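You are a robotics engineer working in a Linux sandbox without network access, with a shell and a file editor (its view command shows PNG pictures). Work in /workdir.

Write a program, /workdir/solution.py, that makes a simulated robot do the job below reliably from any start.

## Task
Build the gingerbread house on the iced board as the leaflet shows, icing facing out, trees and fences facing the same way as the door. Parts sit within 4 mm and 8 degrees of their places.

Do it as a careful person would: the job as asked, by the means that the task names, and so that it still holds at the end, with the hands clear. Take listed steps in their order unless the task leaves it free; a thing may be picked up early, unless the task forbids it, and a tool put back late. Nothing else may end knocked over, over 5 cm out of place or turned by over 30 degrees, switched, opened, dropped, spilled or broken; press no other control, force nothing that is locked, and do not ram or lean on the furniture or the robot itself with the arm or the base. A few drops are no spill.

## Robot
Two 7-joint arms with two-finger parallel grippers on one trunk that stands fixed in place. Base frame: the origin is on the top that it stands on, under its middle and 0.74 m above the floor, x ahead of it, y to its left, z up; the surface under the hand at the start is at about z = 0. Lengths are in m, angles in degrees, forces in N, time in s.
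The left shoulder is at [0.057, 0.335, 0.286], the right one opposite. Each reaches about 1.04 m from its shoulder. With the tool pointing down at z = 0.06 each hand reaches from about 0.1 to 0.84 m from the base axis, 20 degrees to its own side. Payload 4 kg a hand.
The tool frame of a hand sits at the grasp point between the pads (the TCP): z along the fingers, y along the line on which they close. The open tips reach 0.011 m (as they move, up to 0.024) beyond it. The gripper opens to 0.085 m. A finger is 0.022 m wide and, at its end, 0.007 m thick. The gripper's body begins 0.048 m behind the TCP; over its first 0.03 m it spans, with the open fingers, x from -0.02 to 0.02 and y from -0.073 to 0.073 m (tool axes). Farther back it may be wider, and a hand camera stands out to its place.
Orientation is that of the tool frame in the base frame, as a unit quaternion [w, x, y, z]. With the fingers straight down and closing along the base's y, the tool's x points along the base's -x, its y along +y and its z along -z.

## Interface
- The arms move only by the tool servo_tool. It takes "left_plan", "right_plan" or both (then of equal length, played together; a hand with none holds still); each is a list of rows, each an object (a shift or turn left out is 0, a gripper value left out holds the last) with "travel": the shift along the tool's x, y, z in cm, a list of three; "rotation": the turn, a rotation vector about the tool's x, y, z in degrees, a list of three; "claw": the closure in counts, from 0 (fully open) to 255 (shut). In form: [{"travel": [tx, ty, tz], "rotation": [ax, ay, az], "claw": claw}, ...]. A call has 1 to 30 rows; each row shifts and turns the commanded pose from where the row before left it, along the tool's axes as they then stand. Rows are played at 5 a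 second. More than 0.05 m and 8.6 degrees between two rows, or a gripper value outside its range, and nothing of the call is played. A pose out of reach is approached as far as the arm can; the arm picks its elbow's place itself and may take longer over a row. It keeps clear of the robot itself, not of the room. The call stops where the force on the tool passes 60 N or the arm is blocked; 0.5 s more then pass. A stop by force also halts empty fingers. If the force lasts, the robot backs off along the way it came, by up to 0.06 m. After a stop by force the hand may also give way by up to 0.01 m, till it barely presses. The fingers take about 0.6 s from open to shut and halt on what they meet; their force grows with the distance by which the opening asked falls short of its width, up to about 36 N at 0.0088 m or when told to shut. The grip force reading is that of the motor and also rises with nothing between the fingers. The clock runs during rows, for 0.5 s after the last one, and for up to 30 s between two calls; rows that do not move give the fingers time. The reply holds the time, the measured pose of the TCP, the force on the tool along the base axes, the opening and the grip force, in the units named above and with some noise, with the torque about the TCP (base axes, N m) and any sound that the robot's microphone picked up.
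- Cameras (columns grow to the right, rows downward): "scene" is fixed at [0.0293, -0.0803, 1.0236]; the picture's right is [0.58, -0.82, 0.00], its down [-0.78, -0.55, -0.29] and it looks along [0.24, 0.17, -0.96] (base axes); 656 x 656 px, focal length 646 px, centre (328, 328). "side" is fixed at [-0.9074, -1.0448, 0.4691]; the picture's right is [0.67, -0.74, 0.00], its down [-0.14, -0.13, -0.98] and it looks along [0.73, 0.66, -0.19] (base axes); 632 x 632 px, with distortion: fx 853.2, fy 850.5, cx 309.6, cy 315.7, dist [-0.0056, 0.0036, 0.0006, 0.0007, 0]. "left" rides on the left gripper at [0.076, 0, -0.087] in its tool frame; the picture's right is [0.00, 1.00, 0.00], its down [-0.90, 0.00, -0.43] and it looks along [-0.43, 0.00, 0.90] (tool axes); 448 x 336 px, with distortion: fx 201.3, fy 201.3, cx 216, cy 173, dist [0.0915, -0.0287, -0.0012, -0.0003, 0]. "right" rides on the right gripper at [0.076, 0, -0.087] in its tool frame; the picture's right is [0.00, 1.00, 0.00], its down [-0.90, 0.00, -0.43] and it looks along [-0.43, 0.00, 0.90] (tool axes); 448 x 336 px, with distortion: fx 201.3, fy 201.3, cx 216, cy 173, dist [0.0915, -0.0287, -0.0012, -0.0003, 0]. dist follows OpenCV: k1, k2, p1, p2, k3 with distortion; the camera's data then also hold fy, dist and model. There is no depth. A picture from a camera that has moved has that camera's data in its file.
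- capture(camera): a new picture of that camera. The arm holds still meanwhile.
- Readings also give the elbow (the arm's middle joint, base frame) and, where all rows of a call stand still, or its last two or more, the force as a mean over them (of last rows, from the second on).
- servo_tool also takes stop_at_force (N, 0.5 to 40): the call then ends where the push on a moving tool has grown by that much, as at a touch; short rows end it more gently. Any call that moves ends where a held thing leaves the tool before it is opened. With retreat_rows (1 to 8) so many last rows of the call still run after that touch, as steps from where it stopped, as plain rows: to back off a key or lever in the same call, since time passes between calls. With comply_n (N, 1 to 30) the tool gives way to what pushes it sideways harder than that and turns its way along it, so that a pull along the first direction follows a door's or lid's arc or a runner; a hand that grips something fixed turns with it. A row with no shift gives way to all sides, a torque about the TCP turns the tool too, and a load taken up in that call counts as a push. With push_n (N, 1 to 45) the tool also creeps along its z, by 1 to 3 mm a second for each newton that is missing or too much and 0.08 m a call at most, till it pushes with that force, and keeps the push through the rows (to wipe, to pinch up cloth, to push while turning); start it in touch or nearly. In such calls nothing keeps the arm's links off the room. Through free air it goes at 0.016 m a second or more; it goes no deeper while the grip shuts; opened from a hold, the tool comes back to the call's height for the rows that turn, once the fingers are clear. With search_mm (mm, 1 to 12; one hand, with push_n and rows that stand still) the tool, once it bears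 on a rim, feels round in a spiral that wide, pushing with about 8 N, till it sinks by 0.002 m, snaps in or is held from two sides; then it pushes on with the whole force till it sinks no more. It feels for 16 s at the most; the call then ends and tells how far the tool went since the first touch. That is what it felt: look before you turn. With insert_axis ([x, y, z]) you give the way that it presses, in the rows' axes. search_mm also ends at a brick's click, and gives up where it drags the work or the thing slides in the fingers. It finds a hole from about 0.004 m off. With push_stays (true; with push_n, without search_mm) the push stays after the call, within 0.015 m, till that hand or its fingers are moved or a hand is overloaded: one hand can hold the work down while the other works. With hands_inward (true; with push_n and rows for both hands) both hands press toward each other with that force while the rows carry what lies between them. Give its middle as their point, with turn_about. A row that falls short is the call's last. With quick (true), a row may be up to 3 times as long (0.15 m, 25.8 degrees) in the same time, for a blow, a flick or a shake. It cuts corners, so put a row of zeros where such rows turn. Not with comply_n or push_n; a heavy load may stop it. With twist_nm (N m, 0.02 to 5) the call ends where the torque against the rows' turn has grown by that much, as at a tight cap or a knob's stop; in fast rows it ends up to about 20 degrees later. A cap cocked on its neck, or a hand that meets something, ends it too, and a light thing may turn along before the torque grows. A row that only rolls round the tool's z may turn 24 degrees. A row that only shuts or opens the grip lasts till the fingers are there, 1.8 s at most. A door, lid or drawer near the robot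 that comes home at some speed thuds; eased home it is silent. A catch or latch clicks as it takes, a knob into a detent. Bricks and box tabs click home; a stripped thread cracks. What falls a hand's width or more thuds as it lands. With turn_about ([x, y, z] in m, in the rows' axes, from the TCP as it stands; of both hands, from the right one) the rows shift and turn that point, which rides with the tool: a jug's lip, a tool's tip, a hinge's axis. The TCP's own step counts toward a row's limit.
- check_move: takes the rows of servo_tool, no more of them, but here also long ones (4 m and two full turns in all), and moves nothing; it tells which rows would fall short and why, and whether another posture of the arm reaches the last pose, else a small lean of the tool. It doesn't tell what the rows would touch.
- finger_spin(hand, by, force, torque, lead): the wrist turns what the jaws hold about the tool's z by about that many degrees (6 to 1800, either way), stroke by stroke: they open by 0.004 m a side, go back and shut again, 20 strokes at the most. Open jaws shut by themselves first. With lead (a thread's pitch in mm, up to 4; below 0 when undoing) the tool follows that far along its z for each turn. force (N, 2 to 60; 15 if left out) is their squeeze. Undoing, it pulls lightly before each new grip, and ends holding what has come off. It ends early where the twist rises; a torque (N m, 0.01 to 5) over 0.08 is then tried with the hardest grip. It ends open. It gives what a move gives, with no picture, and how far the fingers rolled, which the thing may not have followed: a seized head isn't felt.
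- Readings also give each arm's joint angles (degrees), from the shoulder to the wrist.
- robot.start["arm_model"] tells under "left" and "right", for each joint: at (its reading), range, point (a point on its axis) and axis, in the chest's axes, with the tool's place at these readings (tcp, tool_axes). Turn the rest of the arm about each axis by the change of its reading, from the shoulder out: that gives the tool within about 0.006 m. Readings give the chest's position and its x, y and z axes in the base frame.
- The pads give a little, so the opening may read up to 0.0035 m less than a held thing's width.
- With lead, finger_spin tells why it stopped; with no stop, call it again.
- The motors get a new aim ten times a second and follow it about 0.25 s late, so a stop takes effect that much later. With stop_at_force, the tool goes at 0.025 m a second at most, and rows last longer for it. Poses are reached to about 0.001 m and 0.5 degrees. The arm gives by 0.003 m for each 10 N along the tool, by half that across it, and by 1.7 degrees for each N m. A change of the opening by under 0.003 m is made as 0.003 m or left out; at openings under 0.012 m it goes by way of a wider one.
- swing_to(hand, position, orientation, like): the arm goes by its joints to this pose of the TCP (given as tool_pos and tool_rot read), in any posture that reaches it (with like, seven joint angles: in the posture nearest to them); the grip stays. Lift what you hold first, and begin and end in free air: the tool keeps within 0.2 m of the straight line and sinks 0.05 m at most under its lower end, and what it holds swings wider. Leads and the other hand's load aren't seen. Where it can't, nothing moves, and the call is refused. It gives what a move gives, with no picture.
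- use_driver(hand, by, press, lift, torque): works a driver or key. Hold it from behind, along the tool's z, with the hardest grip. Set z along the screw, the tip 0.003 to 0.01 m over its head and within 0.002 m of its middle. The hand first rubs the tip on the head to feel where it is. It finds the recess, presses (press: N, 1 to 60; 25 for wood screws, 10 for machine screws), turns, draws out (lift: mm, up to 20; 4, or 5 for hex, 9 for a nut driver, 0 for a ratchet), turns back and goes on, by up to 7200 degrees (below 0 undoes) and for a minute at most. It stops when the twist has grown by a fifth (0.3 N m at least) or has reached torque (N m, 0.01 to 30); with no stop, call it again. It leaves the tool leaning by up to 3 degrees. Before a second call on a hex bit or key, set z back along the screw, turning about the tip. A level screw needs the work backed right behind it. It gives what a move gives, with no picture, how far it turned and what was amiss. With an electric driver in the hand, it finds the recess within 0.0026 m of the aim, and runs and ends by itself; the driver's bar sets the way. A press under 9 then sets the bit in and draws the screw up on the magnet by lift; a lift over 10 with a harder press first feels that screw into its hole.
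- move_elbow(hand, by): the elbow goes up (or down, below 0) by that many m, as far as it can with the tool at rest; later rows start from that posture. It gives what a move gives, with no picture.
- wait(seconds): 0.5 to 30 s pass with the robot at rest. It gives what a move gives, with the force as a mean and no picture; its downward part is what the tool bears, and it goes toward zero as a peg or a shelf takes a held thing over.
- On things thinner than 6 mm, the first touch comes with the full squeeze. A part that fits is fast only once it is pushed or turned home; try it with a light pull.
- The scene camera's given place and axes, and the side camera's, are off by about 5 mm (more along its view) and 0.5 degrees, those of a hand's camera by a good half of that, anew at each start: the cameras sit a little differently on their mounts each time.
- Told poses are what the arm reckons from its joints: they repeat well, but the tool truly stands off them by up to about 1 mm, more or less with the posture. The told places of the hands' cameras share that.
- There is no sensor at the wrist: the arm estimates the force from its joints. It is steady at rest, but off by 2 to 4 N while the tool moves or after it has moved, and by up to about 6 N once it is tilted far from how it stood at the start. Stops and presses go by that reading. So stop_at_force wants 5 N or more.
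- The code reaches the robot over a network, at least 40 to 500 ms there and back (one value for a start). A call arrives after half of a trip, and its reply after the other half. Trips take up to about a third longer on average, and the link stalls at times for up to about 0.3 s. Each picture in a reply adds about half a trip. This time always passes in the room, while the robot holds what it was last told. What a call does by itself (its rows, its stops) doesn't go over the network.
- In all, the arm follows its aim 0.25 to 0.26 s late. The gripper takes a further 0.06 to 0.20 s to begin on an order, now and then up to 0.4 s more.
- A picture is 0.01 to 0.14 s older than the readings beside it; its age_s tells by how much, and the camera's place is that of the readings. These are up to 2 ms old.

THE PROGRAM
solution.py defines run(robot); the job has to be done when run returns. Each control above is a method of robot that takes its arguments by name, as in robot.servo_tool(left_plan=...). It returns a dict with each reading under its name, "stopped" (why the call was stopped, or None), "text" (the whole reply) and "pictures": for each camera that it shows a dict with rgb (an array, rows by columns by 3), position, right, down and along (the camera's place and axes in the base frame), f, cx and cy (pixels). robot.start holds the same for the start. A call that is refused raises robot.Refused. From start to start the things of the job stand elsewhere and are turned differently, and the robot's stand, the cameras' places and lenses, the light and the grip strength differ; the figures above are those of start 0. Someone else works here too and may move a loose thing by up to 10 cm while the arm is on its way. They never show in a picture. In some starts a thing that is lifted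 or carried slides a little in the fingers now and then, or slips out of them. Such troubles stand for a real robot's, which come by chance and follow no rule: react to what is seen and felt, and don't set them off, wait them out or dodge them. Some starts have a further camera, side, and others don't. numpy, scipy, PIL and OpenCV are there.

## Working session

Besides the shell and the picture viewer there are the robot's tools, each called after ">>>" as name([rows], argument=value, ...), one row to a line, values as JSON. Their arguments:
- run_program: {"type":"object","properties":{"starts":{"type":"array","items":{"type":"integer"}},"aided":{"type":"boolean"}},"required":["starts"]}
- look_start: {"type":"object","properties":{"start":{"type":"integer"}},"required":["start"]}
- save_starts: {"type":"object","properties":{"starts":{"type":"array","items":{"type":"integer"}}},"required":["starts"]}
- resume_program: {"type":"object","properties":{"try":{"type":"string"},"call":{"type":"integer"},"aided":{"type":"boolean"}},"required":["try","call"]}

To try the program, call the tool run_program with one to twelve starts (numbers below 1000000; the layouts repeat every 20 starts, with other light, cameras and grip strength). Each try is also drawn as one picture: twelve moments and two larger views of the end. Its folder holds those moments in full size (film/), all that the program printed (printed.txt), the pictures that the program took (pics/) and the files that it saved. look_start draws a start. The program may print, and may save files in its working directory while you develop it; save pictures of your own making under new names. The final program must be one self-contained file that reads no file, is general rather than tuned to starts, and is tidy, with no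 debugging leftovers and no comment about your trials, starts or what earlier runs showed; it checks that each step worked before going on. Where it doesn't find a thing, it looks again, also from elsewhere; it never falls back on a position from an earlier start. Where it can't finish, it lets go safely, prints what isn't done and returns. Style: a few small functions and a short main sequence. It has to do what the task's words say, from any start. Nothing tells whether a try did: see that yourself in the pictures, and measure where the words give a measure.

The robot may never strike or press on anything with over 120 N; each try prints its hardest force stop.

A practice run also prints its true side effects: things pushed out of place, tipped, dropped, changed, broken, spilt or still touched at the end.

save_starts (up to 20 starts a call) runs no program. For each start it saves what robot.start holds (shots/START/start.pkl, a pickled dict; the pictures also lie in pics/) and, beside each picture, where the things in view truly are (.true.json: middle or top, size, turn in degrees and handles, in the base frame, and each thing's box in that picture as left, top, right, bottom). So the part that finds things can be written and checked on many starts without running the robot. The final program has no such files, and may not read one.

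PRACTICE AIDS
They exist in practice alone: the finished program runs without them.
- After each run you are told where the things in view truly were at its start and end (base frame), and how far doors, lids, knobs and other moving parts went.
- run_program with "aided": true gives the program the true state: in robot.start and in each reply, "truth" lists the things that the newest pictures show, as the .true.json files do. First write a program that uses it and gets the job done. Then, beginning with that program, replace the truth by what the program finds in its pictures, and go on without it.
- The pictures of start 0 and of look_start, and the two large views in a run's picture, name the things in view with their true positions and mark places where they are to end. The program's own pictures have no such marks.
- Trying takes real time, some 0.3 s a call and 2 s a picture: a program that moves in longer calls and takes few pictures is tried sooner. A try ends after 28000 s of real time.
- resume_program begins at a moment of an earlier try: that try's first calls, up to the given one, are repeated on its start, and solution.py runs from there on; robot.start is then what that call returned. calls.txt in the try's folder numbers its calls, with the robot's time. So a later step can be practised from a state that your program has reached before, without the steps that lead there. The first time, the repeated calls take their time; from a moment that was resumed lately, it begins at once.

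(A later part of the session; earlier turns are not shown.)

View /workdir/v/a.png

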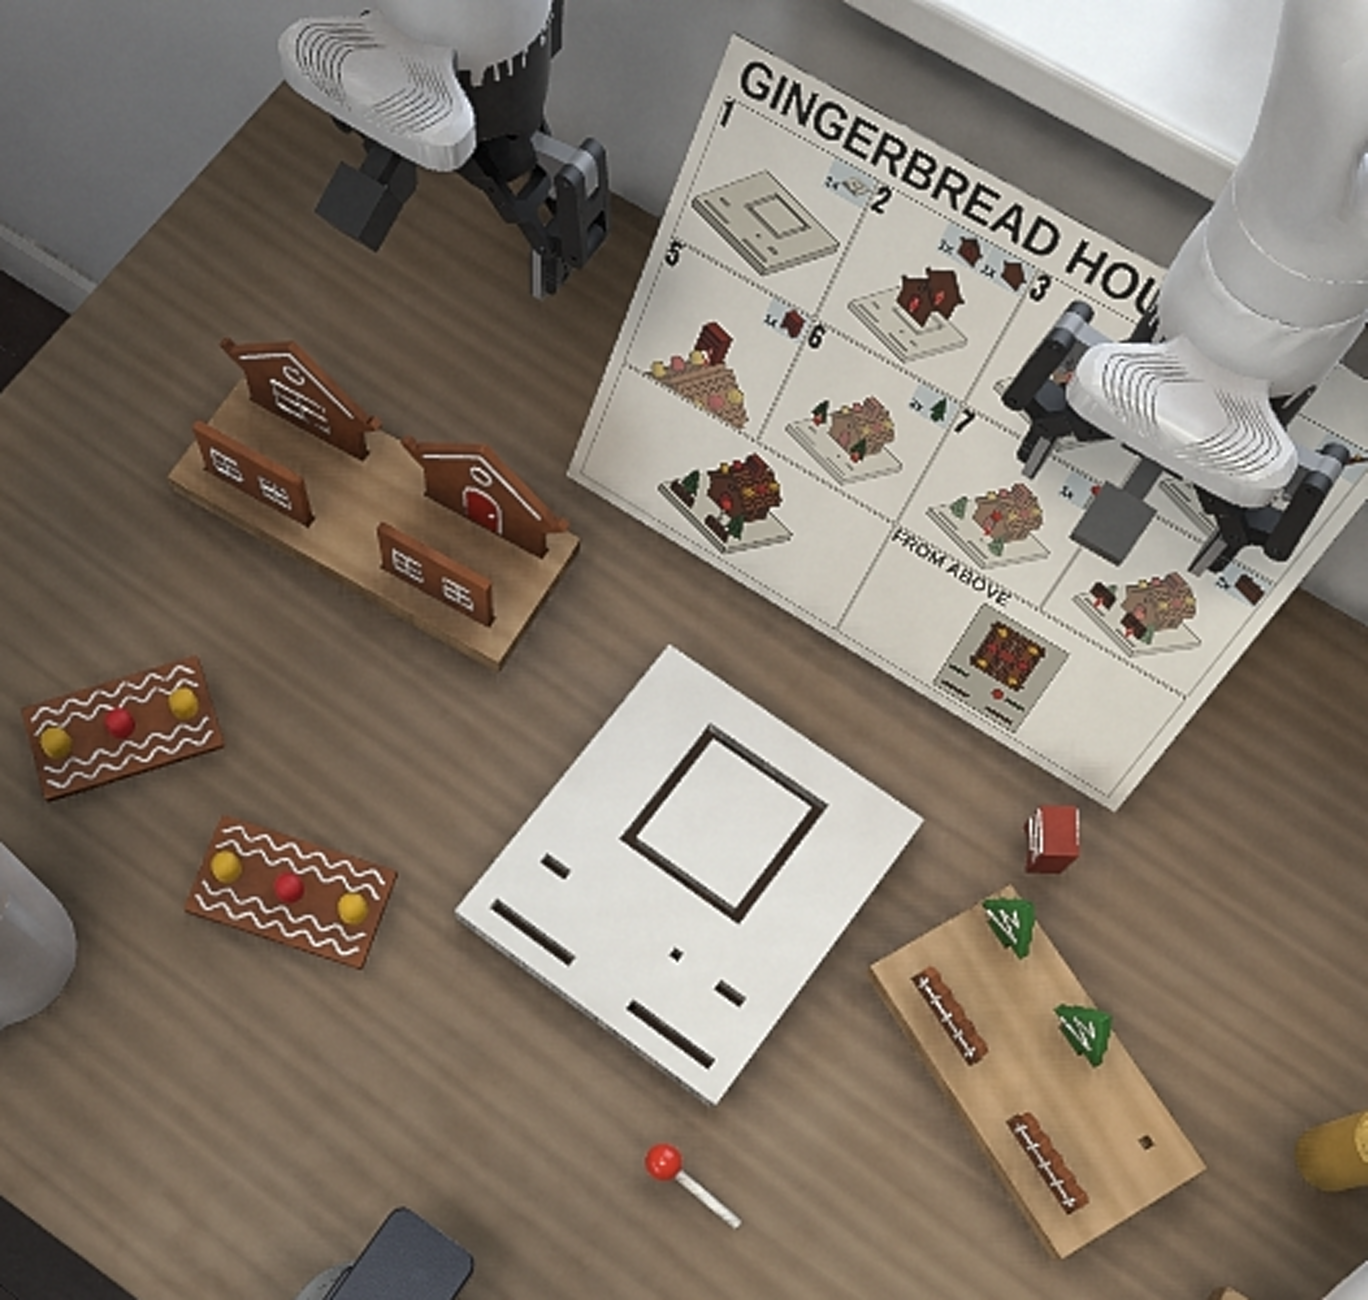

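View /workdir/v/m0.png

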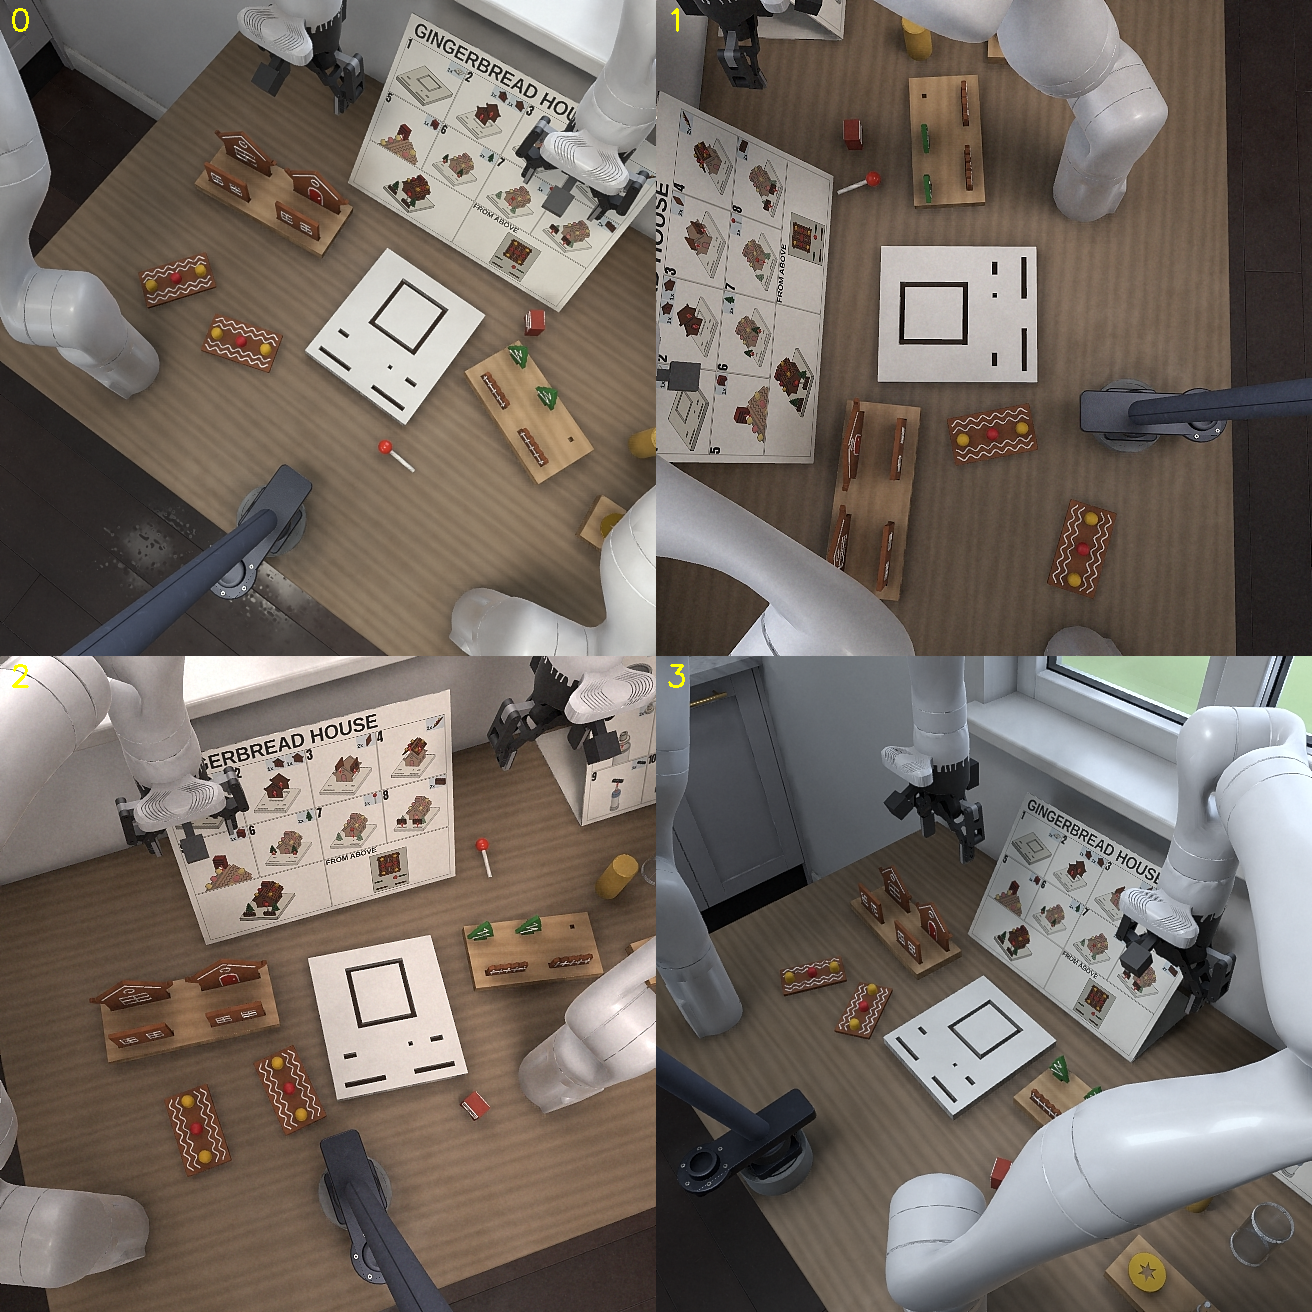

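View /workdir/v/m4.png

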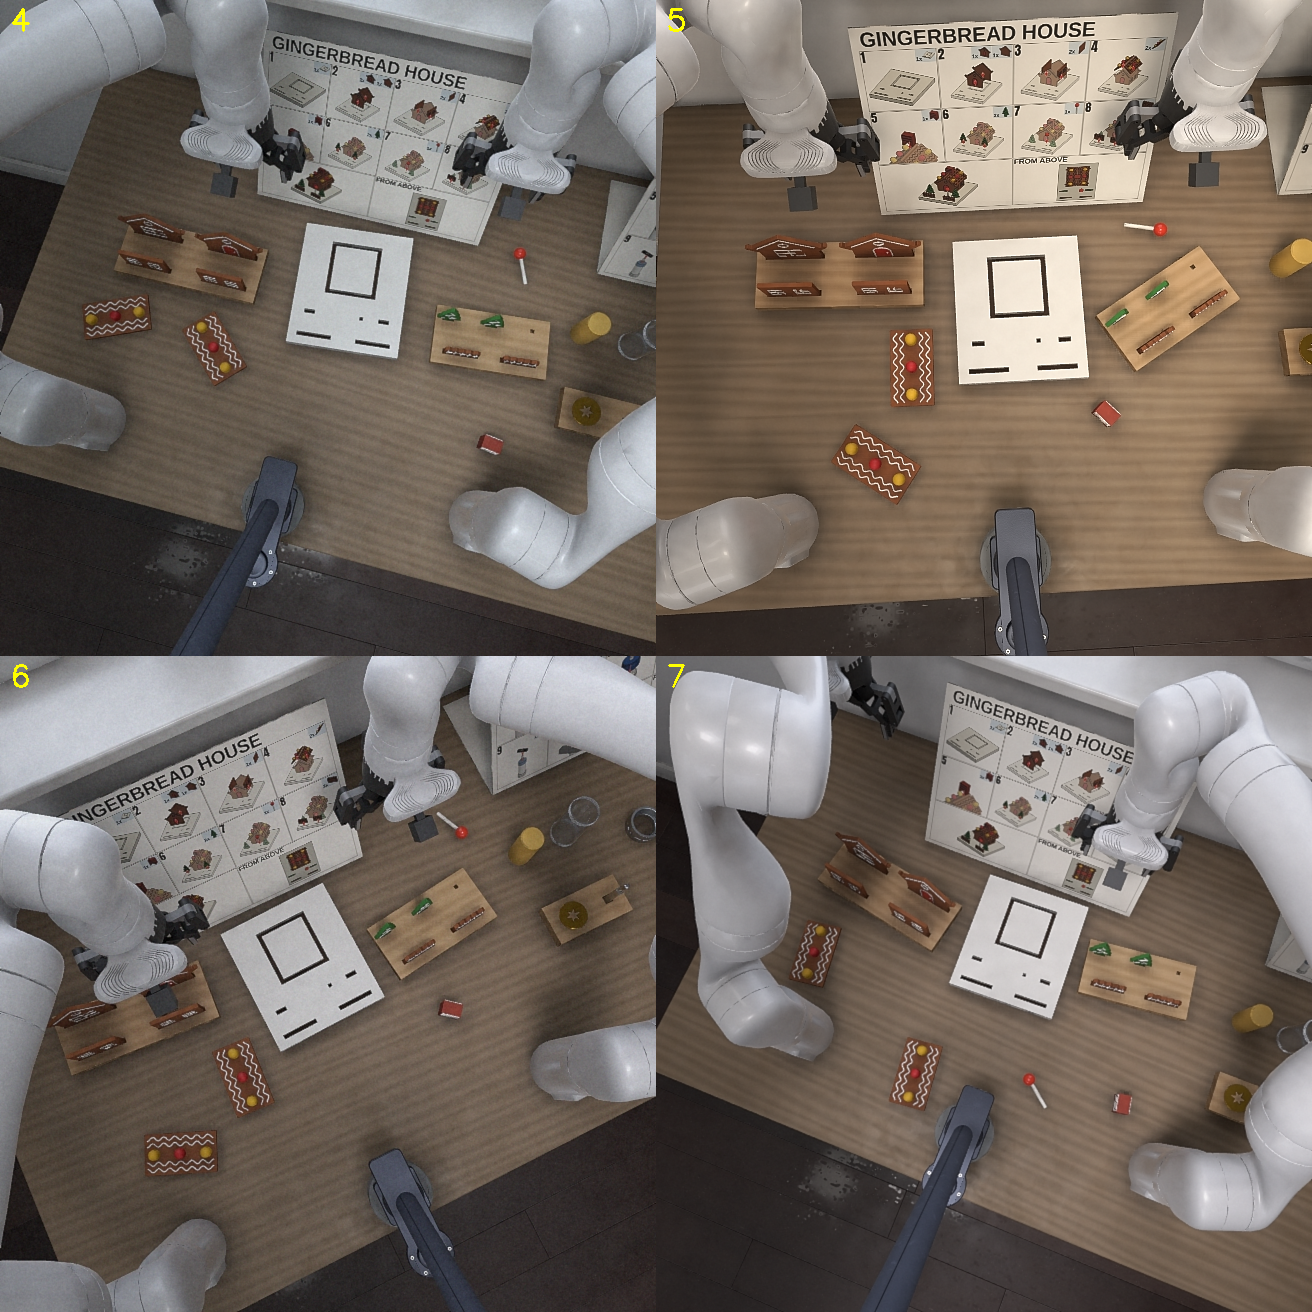

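View /workdir/v/m8.png

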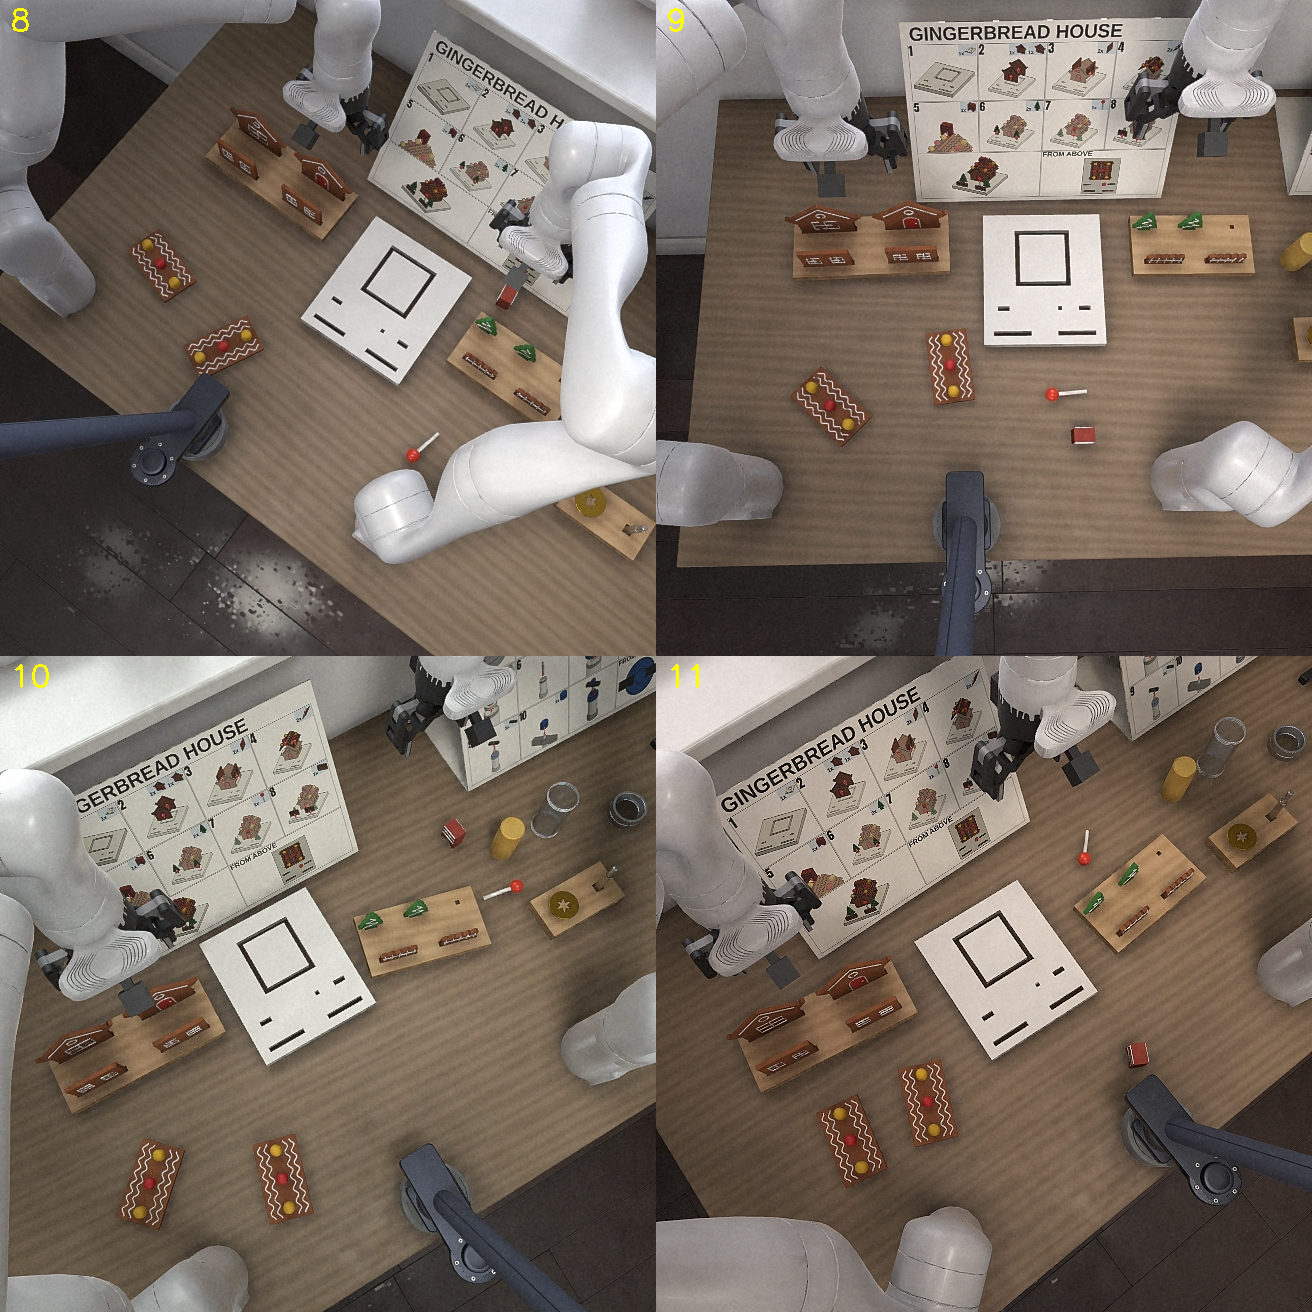

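View /workdir/v/m12.png

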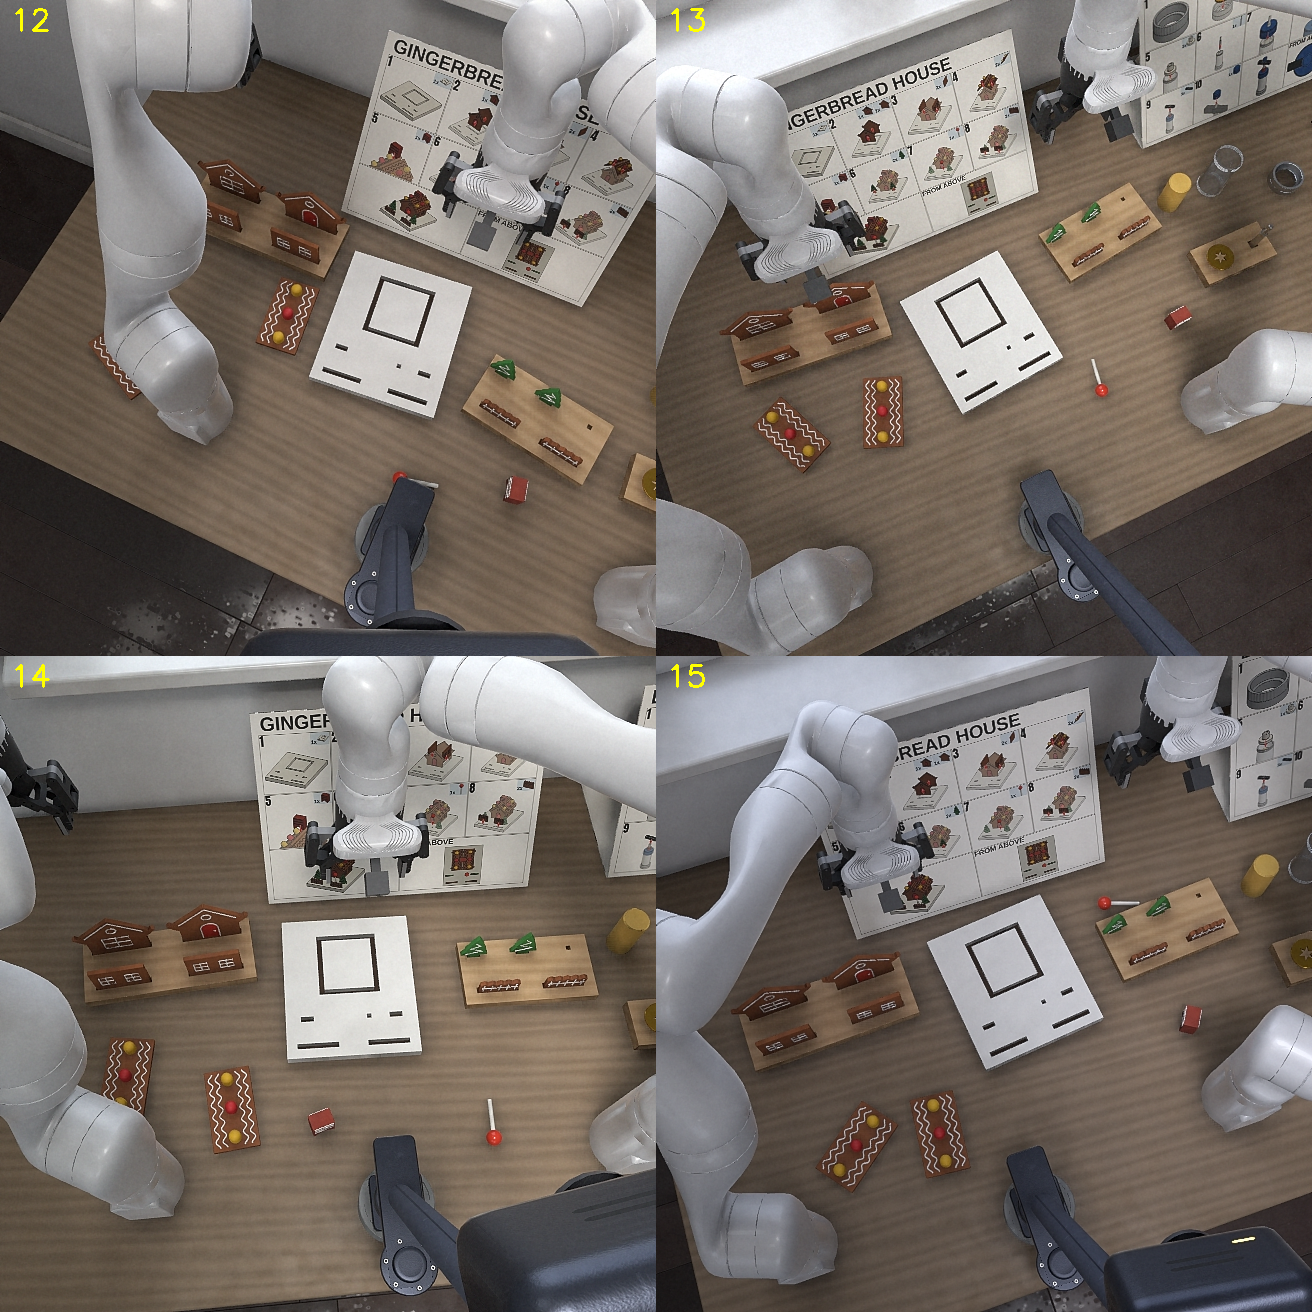

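View /workdir/v/m16.png

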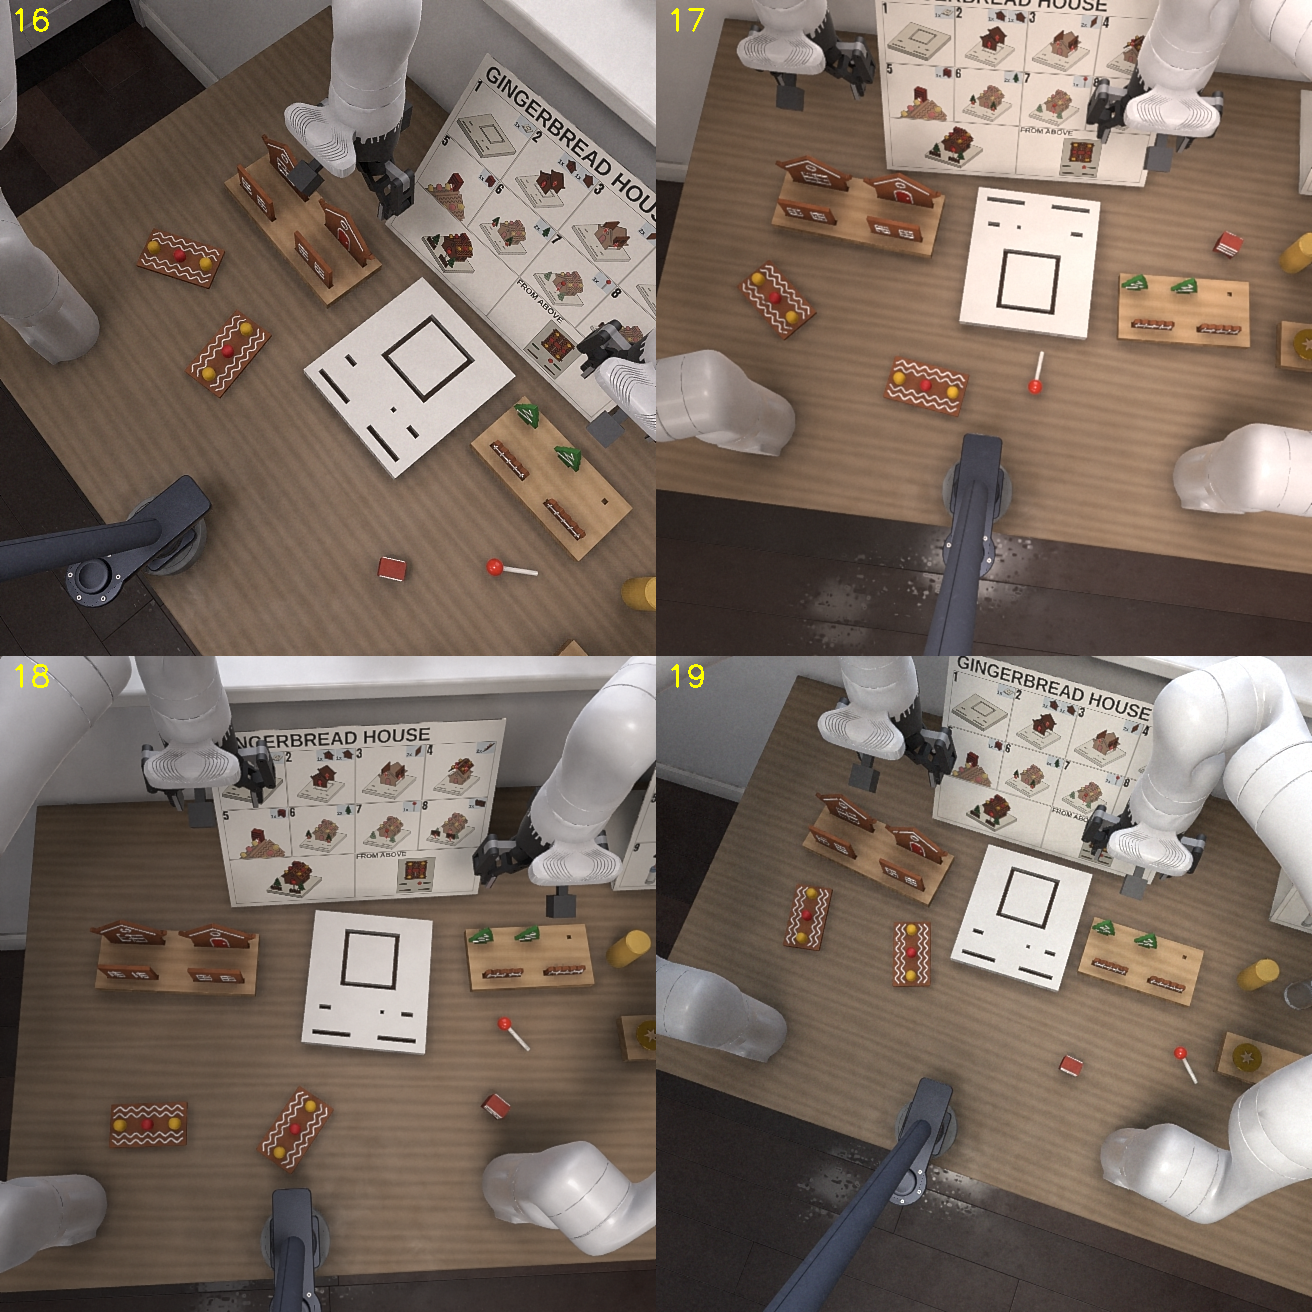

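```bash
cd /workdir; python3 -c "
import json,glob,collections
allt=collections.defaultdict(list)
for i in range(20):
    T={}
    for f in glob.glob(f'shots/{i}/pics/*.true.json'):
        for t in json.load(open(f))['things']:
            T[(t['name'],tuple(t['centre']))]=t
    for k,t in T.items(): allt[t['name']].append((i,t))
for n,l in allt.items():
    print(n,len(l),set(tuple(t['size']) for i,t in l),set(t['tilt'] for i,t in l), set(k for i,t in l for k in t))
    if n in ('iced board','biscuit rack','red lollipop','biscuit chimney','roof slab','gingerbread leaflet'):
        print('  ',' '.join(f\"{i}:({t['centre'][0]:.3f},{t['centre'][1]:.3f},{t['yaw']:.0f})\" for i,t in l))
"
```

```text
iced board 20 {(0.196, 0.224, 0.018)} {0} {'name', 'yaw', 'foot_top_z', 'centre', 'tilt', 'size', 'box'}
   0:(0.346,0.009,-93) 1:(0.239,-0.138,-88) 2:(0.228,-0.131,-97) 3:(0.357,-0.027,-92) 4:(0.391,-0.034,-85) 5:(0.365,-0.030,-90) 6:(0.400,-0.019,-88) 7:(0.350,0.030,-88) 8:(0.362,-0.120,-89) 9:(0.387,-0.130,-91) 10:(0.404,0.020,-90) 11:(0.335,0.025,-94) 12:(0.290,0.116,-85) 13:(0.333,-0.031,-85) 14:(0.326,0.030,-91) 15:(0.336,-0.081,-84) 16:(0.390,-0.044,-91) 17:(0.361,-0.039,90) 18:(0.390,-0.131,-98) 19:(0.399,-0.038,-89)
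door gable 20 {(0.123, 0.007, 0.105)} {0} {'name', 'yaw', 'foot_top_z', 'centre', 'tilt', 'size', 'box'}
window gable 20 {(0.123, 0.007, 0.105)} {0} {'name', 'yaw', 'foot_top_z', 'centre', 'tilt', 'size', 'box'}
gingerbread wall 40 {(0.082, 0.007, 0.064)} {0} {'name', 'yaw', 'foot_top_z', 'centre', 'tilt', 'size', 'box'}
biscuit tree 40 {(0.042, 0.007, 0.07)} {0} {'name', 'yaw', 'foot_top_z', 'centre', 'tilt', 'size', 'box'}
biscuit fence 40 {(0.06, 0.007, 0.038)} {0} {'name', 'yaw', 'foot_top_z', 'centre', 'tilt', 'size', 'box'}
red lollipop 20 {(0.022, 0.022, 0.068)} {82} {'name', 'yaw', 'foot_top_z', 'centre', 'tilt', 'size', 'box'}
   0:(0.184,-0.100,176) 1:(0.393,-0.328,-68) 2:(0.429,-0.382,82) 3:(0.542,-0.375,-109) 4:(0.513,-0.325,113) 5:(0.488,-0.240,-14) 6:(0.515,-0.367,-70) 7:(0.111,-0.090,142) 8:(0.195,-0.311,-103) 9:(0.196,-0.160,-175) 10:(0.349,-0.359,-11) 11:(0.421,-0.211,-136) 12:(0.091,-0.003,-165) 13:(0.175,-0.178,-103) 14:(0.101,-0.151,-95) 15:(0.406,-0.283,-153) 16:(0.313,-0.324,-138) 17:(0.186,-0.069,-96) 18:(0.291,-0.360,130) 19:(0.236,-0.383,136)
roof slab 40 {(0.066, 0.118, 0.024)} {0} {'name', 'yaw', 'foot_top_z', 'centre', 'tilt', 'size', 'box'}
   0:(0.218,0.361,-126) 0:(0.193,0.206,-164) 1:(0.056,0.182,-15) 1:(0.184,0.031,-77) 2:(0.157,0.186,-88) 2:(0.169,0.042,-83) 3:(0.240,0.293,66) 3:(0.265,0.158,-57) 4:(0.242,0.359,-156) 4:(0.230,0.174,136) 5:(0.142,0.198,145) 5:(0.284,0.140,-91) 6:(0.208,0.293,158) 6:(0.275,0.150,-93) 7:(0.198,0.380,-83) 7:(0.062,0.119,96) 8:(0.185,0.226,-18) 8:(0.134,0.051,63) 9:(0.183,0.214,135) 9:(0.244,0.025,-83) 10:(0.226,0.352,-136) 10:(0.134,0.179,-106) 11:(0.260,0.366,78) 11:(0.238,0.244,-113) 12:(0.083,0.474,154) 12:(0.251,0.278,-85) 13:(0.301,0.328,115) 13:(0.274,0.176,-111) 14:(0.215,0.366,-98) 14:(0.154,0.215,-84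) 15:(0.170,0.221,-142) 15:(0.149,0.101,-95) 16:(0.255,0.315,-149) 16:(0.217,0.149,-78) 17:(0.252,0.349,-40) 17:(0.145,0.097,172) 18:(0.175,0.224,179) 18:(0.158,-0.003,-127) 19:(0.280,0.328,100) 19:(0.274,0.128,-71)
biscuit chimney 20 {(0.032, 0.022, 0.038)} {0} {'name', 'yaw', 'foot_top_z', 'centre', 'tilt', 'size', 'box'}
   0:(0.487,-0.165,-147) 1:(0.404,-0.400,-86) 2:(0.056,-0.204,21) 3:(0.230,-0.242,-150) 4:(0.183,-0.325,82) 5:(0.196,-0.148,-137) 6:(0.224,-0.209,50) 7:(0.143,-0.237,-171) 8:(0.484,-0.280,-174) 9:(0.128,-0.181,90) 10:(0.475,-0.339,5) 11:(0.103,-0.048,-30) 12:(0.137,-0.137,9) 13:(0.210,-0.350,93) 14:(0.120,0.089,106) 15:(0.188,-0.312,147) 16:(0.195,-0.222,-53) 17:(0.423,-0.343,70) 18:(0.177,-0.314,47) 19:(0.170,-0.195,-98)
gingerbread leaflet 18 {(0.42, 0.193, 0.265)} {0} {'name', 'yaw', 'foot_top_z', 'centre', 'tilt', 'size', 'box'}
   0:(0.629,0.020,-90) 1:(0.529,-0.130,-90) 2:(0.519,-0.117,-92) 3:(0.629,-0.030,-90) 4:(0.629,-0.030,-90) 5:(0.629,-0.030,-90) 6:(0.628,0.010,-90) 7:(0.579,0.066,-91) 8:(0.617,-0.174,-91) 9:(0.629,-0.130,-90) 11:(0.616,0.040,-91) 12:(0.553,0.067,-90) 14:(0.577,-0.068,-91) 15:(0.579,-0.080,-90) 16:(0.627,-0.051,-89) 17:(0.599,0.007,-87) 18:(0.630,-0.116,-89) 19:(0.629,-0.030,-90)
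biscuit rack 35 {(0.26, 0.104, 0.018), (0.2, 0.104, 0.018)} {0} {'name', 'yaw', 'foot_top_z', 'centre', 'tilt', 'size', 'box'}
   0:(0.433,0.318,-86) 0:(0.359,-0.227,-115) 1:(0.267,-0.399,-85) 2:(0.330,0.149,-96) 3:(0.385,-0.260,-90) 4:(0.358,-0.294,-85) 4:(0.374,0.258,-90) 5:(0.435,0.246,-92) 5:(0.354,-0.260,-59) 6:(0.370,-0.252,-83) 6:(0.443,0.268,-94) 7:(0.368,-0.194,-84) 7:(0.356,0.295,-101) 8:(0.385,-0.360,-90) 8:(0.435,0.159,-91) 9:(0.451,0.154,-89) 9:(0.441,-0.380,-91) 10:(0.357,-0.204,-104) 11:(0.428,0.297,-99) 11:(0.304,-0.229,-87) 12:(0.380,0.380,-90) 12:(0.252,-0.133,-100) 13:(0.412,-0.305,-83) 13:(0.449,0.237,-95) 14:(0.393,0.302,-86) 14:(0.328,-0.243,-91) 15:(0.380,0.204,-88) 15:(0.338,-0.338,-86) 16:(0.436,-0.272,-90) 16:(0.427,0.237,-92) 17:(0.412,0.244,-95) 17:(0.310,-0.282,-87) 18:(0.418,-0.398,-90) 19:(0.385,-0.260,-90) 19:(0.435,0.250,-98)
chilled dough log 6 {(0.039, 0.039, 0.08)} {0} {'name', 'yaw', 'foot_top_z', 'centre', 'tilt', 'size'}
clear barrel 1 {(0.048, 0.048, 0.1)} {0} {'name', 'yaw', 'foot_top_z', 'centre', 'tilt', 'size'}
```

>>> look_start(start=17)

```text
time: 0.0
left_tool_pos: [0.477, 0.2599, 0.261]
left_tool_rot: [0.0, 0.0, 1.0, 0.0]
left_wrist_force: [0.0, 0.0, 0.0]
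left_ft_torque: [0.0, 0.0, 0.0]
left_finger_gap: 0.0852
left_finger_force: 0.1
left_joint angles: [-19.2, 23.2, -40.9, 92.4, 15.9, 70.4, 155.3]
left_elbow: [0.2101, 0.3899, 0.674]
right_tool_pos: [0.4346, -0.1494, 0.2956]
right_tool_rot: [0.0, 0.0, 1.0, 0.001]
right_wrist_force: [0.0, 0.0, 0.0]
right_ft_torque: [0.0, 0.0, 0.0]
right_finger_gap: 0.0852
right_finger_force: 0.0
right_joint angles: [-1.7, 19.6, -37.8, 89.2, 12.2, 75.3, 142.4]
right_elbow: [0.1982, -0.3412, 0.6828]
chest position: [0.0001, 0.0001, 0.2858]
chest axes: [[1.0, 0.0004, 0.0], [-0.0004, 1.0, 0.0], [0.0, 0.0, 1.0]]
pictures: runs/002_start17/pics/000_scene.png, runs/002_start17/pics/000_right.png, runs/002_start17/pics/000_left.png, runs/002_start17/pics/000_side.png
```

View /workdir/runs/002_start17/pics/000_scene.png

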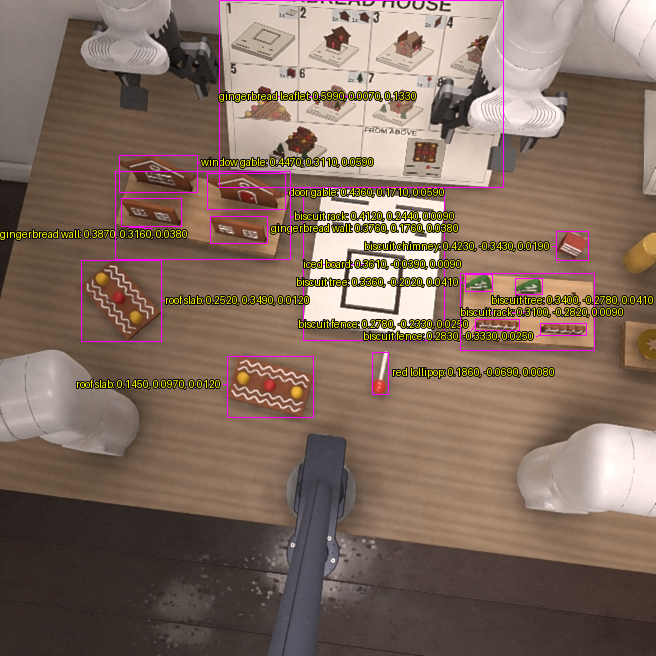

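```bash
mkdir -p /workdir/dev && cd /workdir/dev && cat > base.py <<'EOF'
import pickle, time
import numpy as np, cv2
from scipy.spatial.transform import Rotation as Rot

def pose(R=np.eye(3), p=(0, 0, 0)):
    T = np.eye(4); T[:3, :3] = R; T[:3, 3] = p
    return T
def rot(axis, deg):
    return Rot.from_euler(axis, deg, degrees=True).as_matrix()
def unit(v):
    v = np.asarray(v, float); return v / np.linalg.norm(v)
DOWN = np.diag([-1.0, 1.0, -1.0])
inv = np.linalg.inv
_a = unit([-0.431, 0, 0.902])
CAM = pose(np.column_stack([[0, 1, 0], np.cross(_a, [0, 1, 0]), _a]), [0.076, 0, -0.087])
SHOTS = []

class Arm:
    def __init__(s, robot, side):
        s.robot, s.side = robot, side
        s.read(robot.start)
    def read(s, r):
        s.r = r
        w, x, y, z = r[s.side + '_tool_rot']
        s.T = pose(Rot.from_quat([x, y, z, w]).as_matrix(), r[s.side + '_tool_pos'])
        s.q = np.array(r[s.side + '_joint angles']); s.F = np.array(r[s.side + '_wrist_force'])
        s.gap = r[s.side + '_finger_gap']
        return r
    def rows(s, goals, step=0.04, turn=8.0, claw=None):
        rows, A = [], s.T
        for B in goals:
            rv = Rot.from_matrix(A[:3, :3].T @ B[:3, :3]).as_rotvec()
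            d = B[:3, 3] - A[:3, 3]
            n = int(max(1, np.ceil(np.linalg.norm(d) / step), np.ceil(np.degrees(np.linalg.norm(rv)) / turn)))
            for i in range(n):
                R = A[:3, :3] @ Rot.from_rotvec(rv * i / n).as_matrix()
                row = {'travel': (R.T @ d / n * 100).tolist(), 'rotation': np.degrees(rv / n).tolist()}
                if claw is not None: row['claw'] = int(claw)
                rows.append(row)
            A = B
        return rows
    def move(s, *goals, step=0.04, turn=8.0, claw=None, **kw):
        rows = s.rows(goals, step, turn, claw)
        for i in range(0, len(rows), 30):
            r = s.read(s.robot.servo_tool(**{s.side + '_plan': rows[i:i + 30]}, **kw))
            if r['stopped']:
                print('stopped', r['stopped']); break
        e = inv(goals[-1]) @ s.T
        print(s.side, 't=%.1f' % r['time'], 'err', (e[:3, 3] * 1000).round(1), np.degrees(Rot.from_matrix(e[:3, :3]).as_rotvec()).round(2), 'q', s.q, 'F', s.F, 'gap', s.gap, list(r['pictures']))
        return r
    def grip(s, claw):
        r = s.read(s.robot.servo_tool(**{s.side + '_plan': [{'claw': int(claw)}]}))
        print('grip', claw, s.gap, r[s.side + '_finger_force'], 't', r['time'])
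        return r
    def snap(s, tag='', cam=None):
        r = s.robot.capture(camera=cam or s.side)
        p = dict(r['pictures'][cam or s.side]); p['tag'] = tag; p['T'] = s.T.copy(); p['side'] = cam or s.side; p['truth'] = r.get('truth'); p['gap'] = s.gap
        SHOTS.append(p)
        return p

def view(eye, target, up=(0, 0, 1)):
    """tool pose that puts the camera at eye looking at target; up = rough direction of tool x"""
    a = unit(np.subtract(target, eye)); r = unit(np.cross(a, up)); d = np.cross(a, r)
    return pose(np.column_stack([r, d, a]), eye) @ inv(CAM)
def dump():
    pickle.dump(SHOTS, open('shots.pkl', 'wb'))
EOF
cat > e1.py <<'EOF'
def run(robot):
    L, R = Arm(robot, 'left'), Arm(robot, 'right')
    print([m for m in dir(robot) if not m.startswith('_')])
    r = L.move(pose(DOWN, [0.35, 0.42, 0.30]))
    print(r['text'])
    print({k: v for k, v in r.items() if k not in ('text', 'pictures', 'truth')})
    n = unit([-0.85, 0, 0.53])
    R.move(pose(DOWN, [0.45, -0.1, 0.30]))
    first = True
    for z, x in ((0.19, 0.652), (0.125, 0.611), (0.055, 0.568)):
        for y in ((-0.135, -0.03, 0.07, 0.175) if z != 0.125 else (0.175, 0.07, -0.03, -0.135)):
            if z < 0.1 and y in (-0.135, 0.175): continue
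            if z < 0.1: y = -0.085 if y < 0 else 0.125
            t = np.array([x, y, z])
            nn = n if z > 0.1 else unit([-0.6, 0, 0.8])
            R.move(view(t + nn * 0.15, t, (-0.3, 0, 1) if z > .1 else (0, 0, 1)) if False else view(t + nn * 0.15, t, (-1, 0, -1)))
            R.snap('leaf')
    dump()
EOF
python3 - <<'EOF'
import sys; sys.path.insert(0,'/workdir/dev')
from base import *
n=unit([-0.85,0,0.53]); t=np.array([0.652,0,0.19])
print(CAM.round(3))
print(view(t+n*.15,t,(-1,0,-1)).round(3))
print(view(t+n*.15,t,(0,0,1)).round(3))
t=np.array([0.568,0,0.055]);print(view(t+unit([-.6,0,.8])*.15,t,(-1,0,-1)).round(3))
EOF
```

```text
[[ 0.    -0.902 -0.431  0.076]
 [ 1.     0.     0.     0.   ]
 [ 0.    -0.431  0.902 -0.087]
 [ 0.     0.     0.     1.   ]]
[[-0.843  0.     0.538  0.636]
 [ 0.     1.     0.     0.   ]
 [-0.538  0.    -0.843  0.237]
 [ 0.     0.     0.     1.   ]]
[[ 0.112  0.     0.994  0.603]
 [ 0.    -1.     0.     0.   ]
 [ 0.994  0.    -0.112  0.184]
 [ 0.     0.     0.     1.   ]]
[[-0.981  0.     0.196  0.57 ]
 [ 0.     1.     0.     0.   ]
 [-0.196  0.    -0.981  0.105]
 [ 0.     0.     0.     1.   ]]
```

```bash
cd /workdir/dev && cat > e1.py <<'EOF'
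def run(robot):
    L, R = Arm(robot, 'left'), Arm(robot, 'right')
    print([m for m in dir(robot) if not m.startswith('_')])
    r = L.move(pose(DOWN, [0.35, 0.42, 0.30]))
    print(r['text'])
    print({k: v for k, v in r.items() if k not in ('text', 'pictures', 'truth')})
    n = unit([-0.82, 0, 0.574])
    R.move(pose(DOWN, [0.45, -0.1, 0.30]))
    for z in (0.195, 0.125, 0.05):
        x = 0.5325 + 0.7 * z
        for y in ((-0.135, -0.03, 0.07, 0.175) if z != 0.125 else (0.175, 0.07, -0.03, -0.135)):
            if z < 0.1 and y in (-0.135, 0.175): continue
            if z < 0.1: y = -0.085 if y < 0 else 0.125
            t = np.array([x, y, z])
            nn = n if z > 0.1 else unit([-0.7, 0, 0.7])
            R.move(view(t + nn * 0.145, t, (-1, 0, -1)))
            R.snap('leaf')
    dump()
EOF
cat base.py e1.py > ../solution.py
```

```text
(no output)
```

>>> run_program(starts=[0], aided=true)

```text
start 0: the program ran to its end; ended at 19 s after 22 calls; force stops 0; side effects: none; picture: runs/003_start0/film.png
truly, at the start (base frame, m): iced board middle [0.346, 0.009, 0.009], turned -93.0 degrees; door gable middle [0.467, 0.25, 0.059], turned -86.0 degrees; window gable middle [0.458, 0.39, 0.059], turned -86.0 degrees; gingerbread wall middle [0.399, 0.386, 0.038], turned -86.0 degrees; biscuit tree middle [0.42, -0.17, 0.041], turned -115.0 degrees; biscuit fence middle [0.353, -0.169, 0.025], turned -115.0 degrees; gingerbread wall middle [0.407, 0.246, 0.038], turned -86.0 degrees; biscuit tree middle [0.387, -0.238, 0.041], turned -115.0 degrees; biscuit fence middle [0.311, -0.26, 0.025], turned -115.0 degrees; red lollipop middle [0.184, -0.1, 0.008], turned 176.0 degrees; roof slab middle [0.218, 0.361, 0.012],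 turned -126.0 degrees; roof slab middle [0.193, 0.206, 0.012], turned -164.0 degrees; biscuit chimney middle [0.487, -0.165, 0.019], turned -147.0 degrees; gingerbread leaflet middle [0.629, 0.02, 0.133], turned -90.0 degrees; biscuit rack middle [0.433, 0.318, 0.009], turned -86.0 degrees; biscuit rack middle [0.359, -0.227, 0.009], turned -115.0 degrees
truly, at the end (base frame, m): iced board middle [0.346, 0.009, 0.009], turned -93.0 degrees; door gable middle [0.467, 0.25, 0.059], turned -86.0 degrees; window gable middle [0.458, 0.39, 0.059], turned -86.0 degrees; gingerbread wall middle [0.399, 0.386, 0.038], turned -86.0 degrees; biscuit tree middle [0.42, -0.17, 0.041], turned -115.0 degrees; biscuit fence middle [0.353, -0.169, 0.025], turned -115.0 degrees; gingerbread wall middle [0.407, 0.246, 0.038], turned -86.0 degrees; biscuit tree middle [0.387, -0.238, 0.041], turned -115.0 degrees; biscuit fence middle [0.311, -0.26, 0.025], turned -115.0 degrees; red lollipop middle [0.184, -0.1, 0.008], turned 176.0 degrees; roof slab middle [0.218, 0.361, 0.012], turned -126.0 degrees; roof slab middle [0.193, 0.206, 0.012], turned -164.0 degrees; biscuit chimney middle [0.487, -0.165, 0.019], turned -147.0 degrees; gingerbread leaflet middle [0.641, 0.021, 0.133], turned -89.0 degrees; biscuit rack middle [0.433, 0.318, 0.009], turned -86.0 degrees; biscuit rack middle [0.359, -0.227, 0.009], turned -115.0 degrees
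elbow: [0.2991, -0.2889, 0.63]
left joints allow a turn about the tool's z of: [60.0, -360.0]
chest position: [-0.0, 0.0001, 0.2858]
chest axes: [[1.0, 0.0, 0.0], [0.0, 1.0, 0.0], [0.0, 0.0, 1.0]]
{'stopped': None, 'time': 1.9, 'left_tool_pos': [0.3498, 0.4201, 0.2997], 'left_tool_rot': [0.002, 0.0, 1.0, -0.002], 'left_wrist_force': [-0.2, -2.4, -2.2], 'left_ft_torque': [0.18, -0.07, 0.02], 'left_finger_gap': 0.0853, 'left_finger_force': 0.0, 'left_joint angles': [-90.9, 17.7, -90.6, 106.0, 18.2, 74.8, 175.5], 'left_elbow': [0.0461, 0.452, 0.689], 'right_tool_pos': [0.5362, -0.0858, 0.2878], 'right_tool_rot': [0.0, 0.001, 1.0, 0.0], 'right_wrist_force': [-0.4, 0.5, -0.1], 'right_ft_torque': [-0.08, -0.06, 0.02], 'right_finger_gap': 0.0853, 'right_finger_force': 0.0, 'right_joint angles': [11.2, 35.6, -31.3, 65.2, 17.8, 83.7, 140.4], 'right_elbow': [0.2991, -0.2889, 0.63], "left joints allow a turn about the tool's z of": [60.0, -360.0], 'chest position': [-0.0, 0.0001, 0.2858], 'chest axes': [[1.0, 0.0, 0.0], [0.0, 1.0, 0.0], [0.0, 0.0, 1.0]]}
right t=3.2 err [-0.2 -0.6 -0.6] [ 0.   -0.23  0.11] q [  7.8  23.9 -34.3  81.8  13.7  78.3 137.3] F [ 2.2  2.  -0.4] gap 0.0853 []
right t=4.9 err [1.1 1.5 1.3] [-0.09  0.76 -0.33] q [  8.6  32.2 -23.7  86.   37.4  42.9 131.1] F [-1.7 -1.   1.6] gap 0.0853 []
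right t=6.1 err [-0.3 -0.1 -0.5] [ 0.25 -0.44  0.05] q [ 22.3  37.8 -21.1  75.7  40.9  50.1 121.5] F [-0.7 -1.4  1.2] gap 0.0853 []
right t=7.3 err [-0.6 -0.1  0.1] [-0.08 -0.08  0.14] q [ 32.6  46.2 -20.6  59.1  41.1  59.9 119.4] F [-0.9 -1.8  1.4] gap 0.0853 []
right t=8.8 err [1.1 0.1 0.3] [-0.17  0.03 -0.19] q [ 43.9  59.8 -19.5  30.3  40.9  74.1 123.5] F [ 0.9 -2.  -0.5] gap 0.0853 []
right t=10.1 err [-0.5  0.  -0.6] [0.06 0.03 0.22] q [ 45.2  55.8 -17.1  51.7  43.4  61.4 109.5] F [ 0.6 -0.8 -0.6] gap 0.0853 []
right t=12.1 err [-1.3  0.8 -0.1] [-0.25  0.03 -0.05] q [ 36.   44.8 -16.9  74.9  45.4  48.6 107.1] F [-0.1 -2.6  0. ] gap 0.0853 []
right t=13.3 err [ 0.9 -0.6  0. ] [-0.28 -0.19 -0.16] q [ 26.7  37.  -16.3  90.8  47.6  38.2 107.9] F [ 0.2  1.3 -0.6] gap 0.0853 []
right t=14.7 err [-0.5  0.6 -1.5] [0.36 0.28 0.02] q [ 15.5  31.2 -15.6 101.1  46.4  30.  115.5] F [0.5 0.1 0.9] gap 0.0853 []
right t=16.6 err [-0.3 -1.4  0. ] [ 0.04 -0.46  0.23] q [ 19.4  39.3 -18.1  99.4  43.3  32.6 112.9] F [ 0.  -0.2  0.4] gap 0.0853 []
right t=18.4 err [1.5 0.2 1.2] [ 0.41  0.23 -0.3 ] q [ 39.2  54.8 -20.3  65.8  39.3  54.9 109.3] F [ 0.  -1.   0.5] gap 0.0853 []
```

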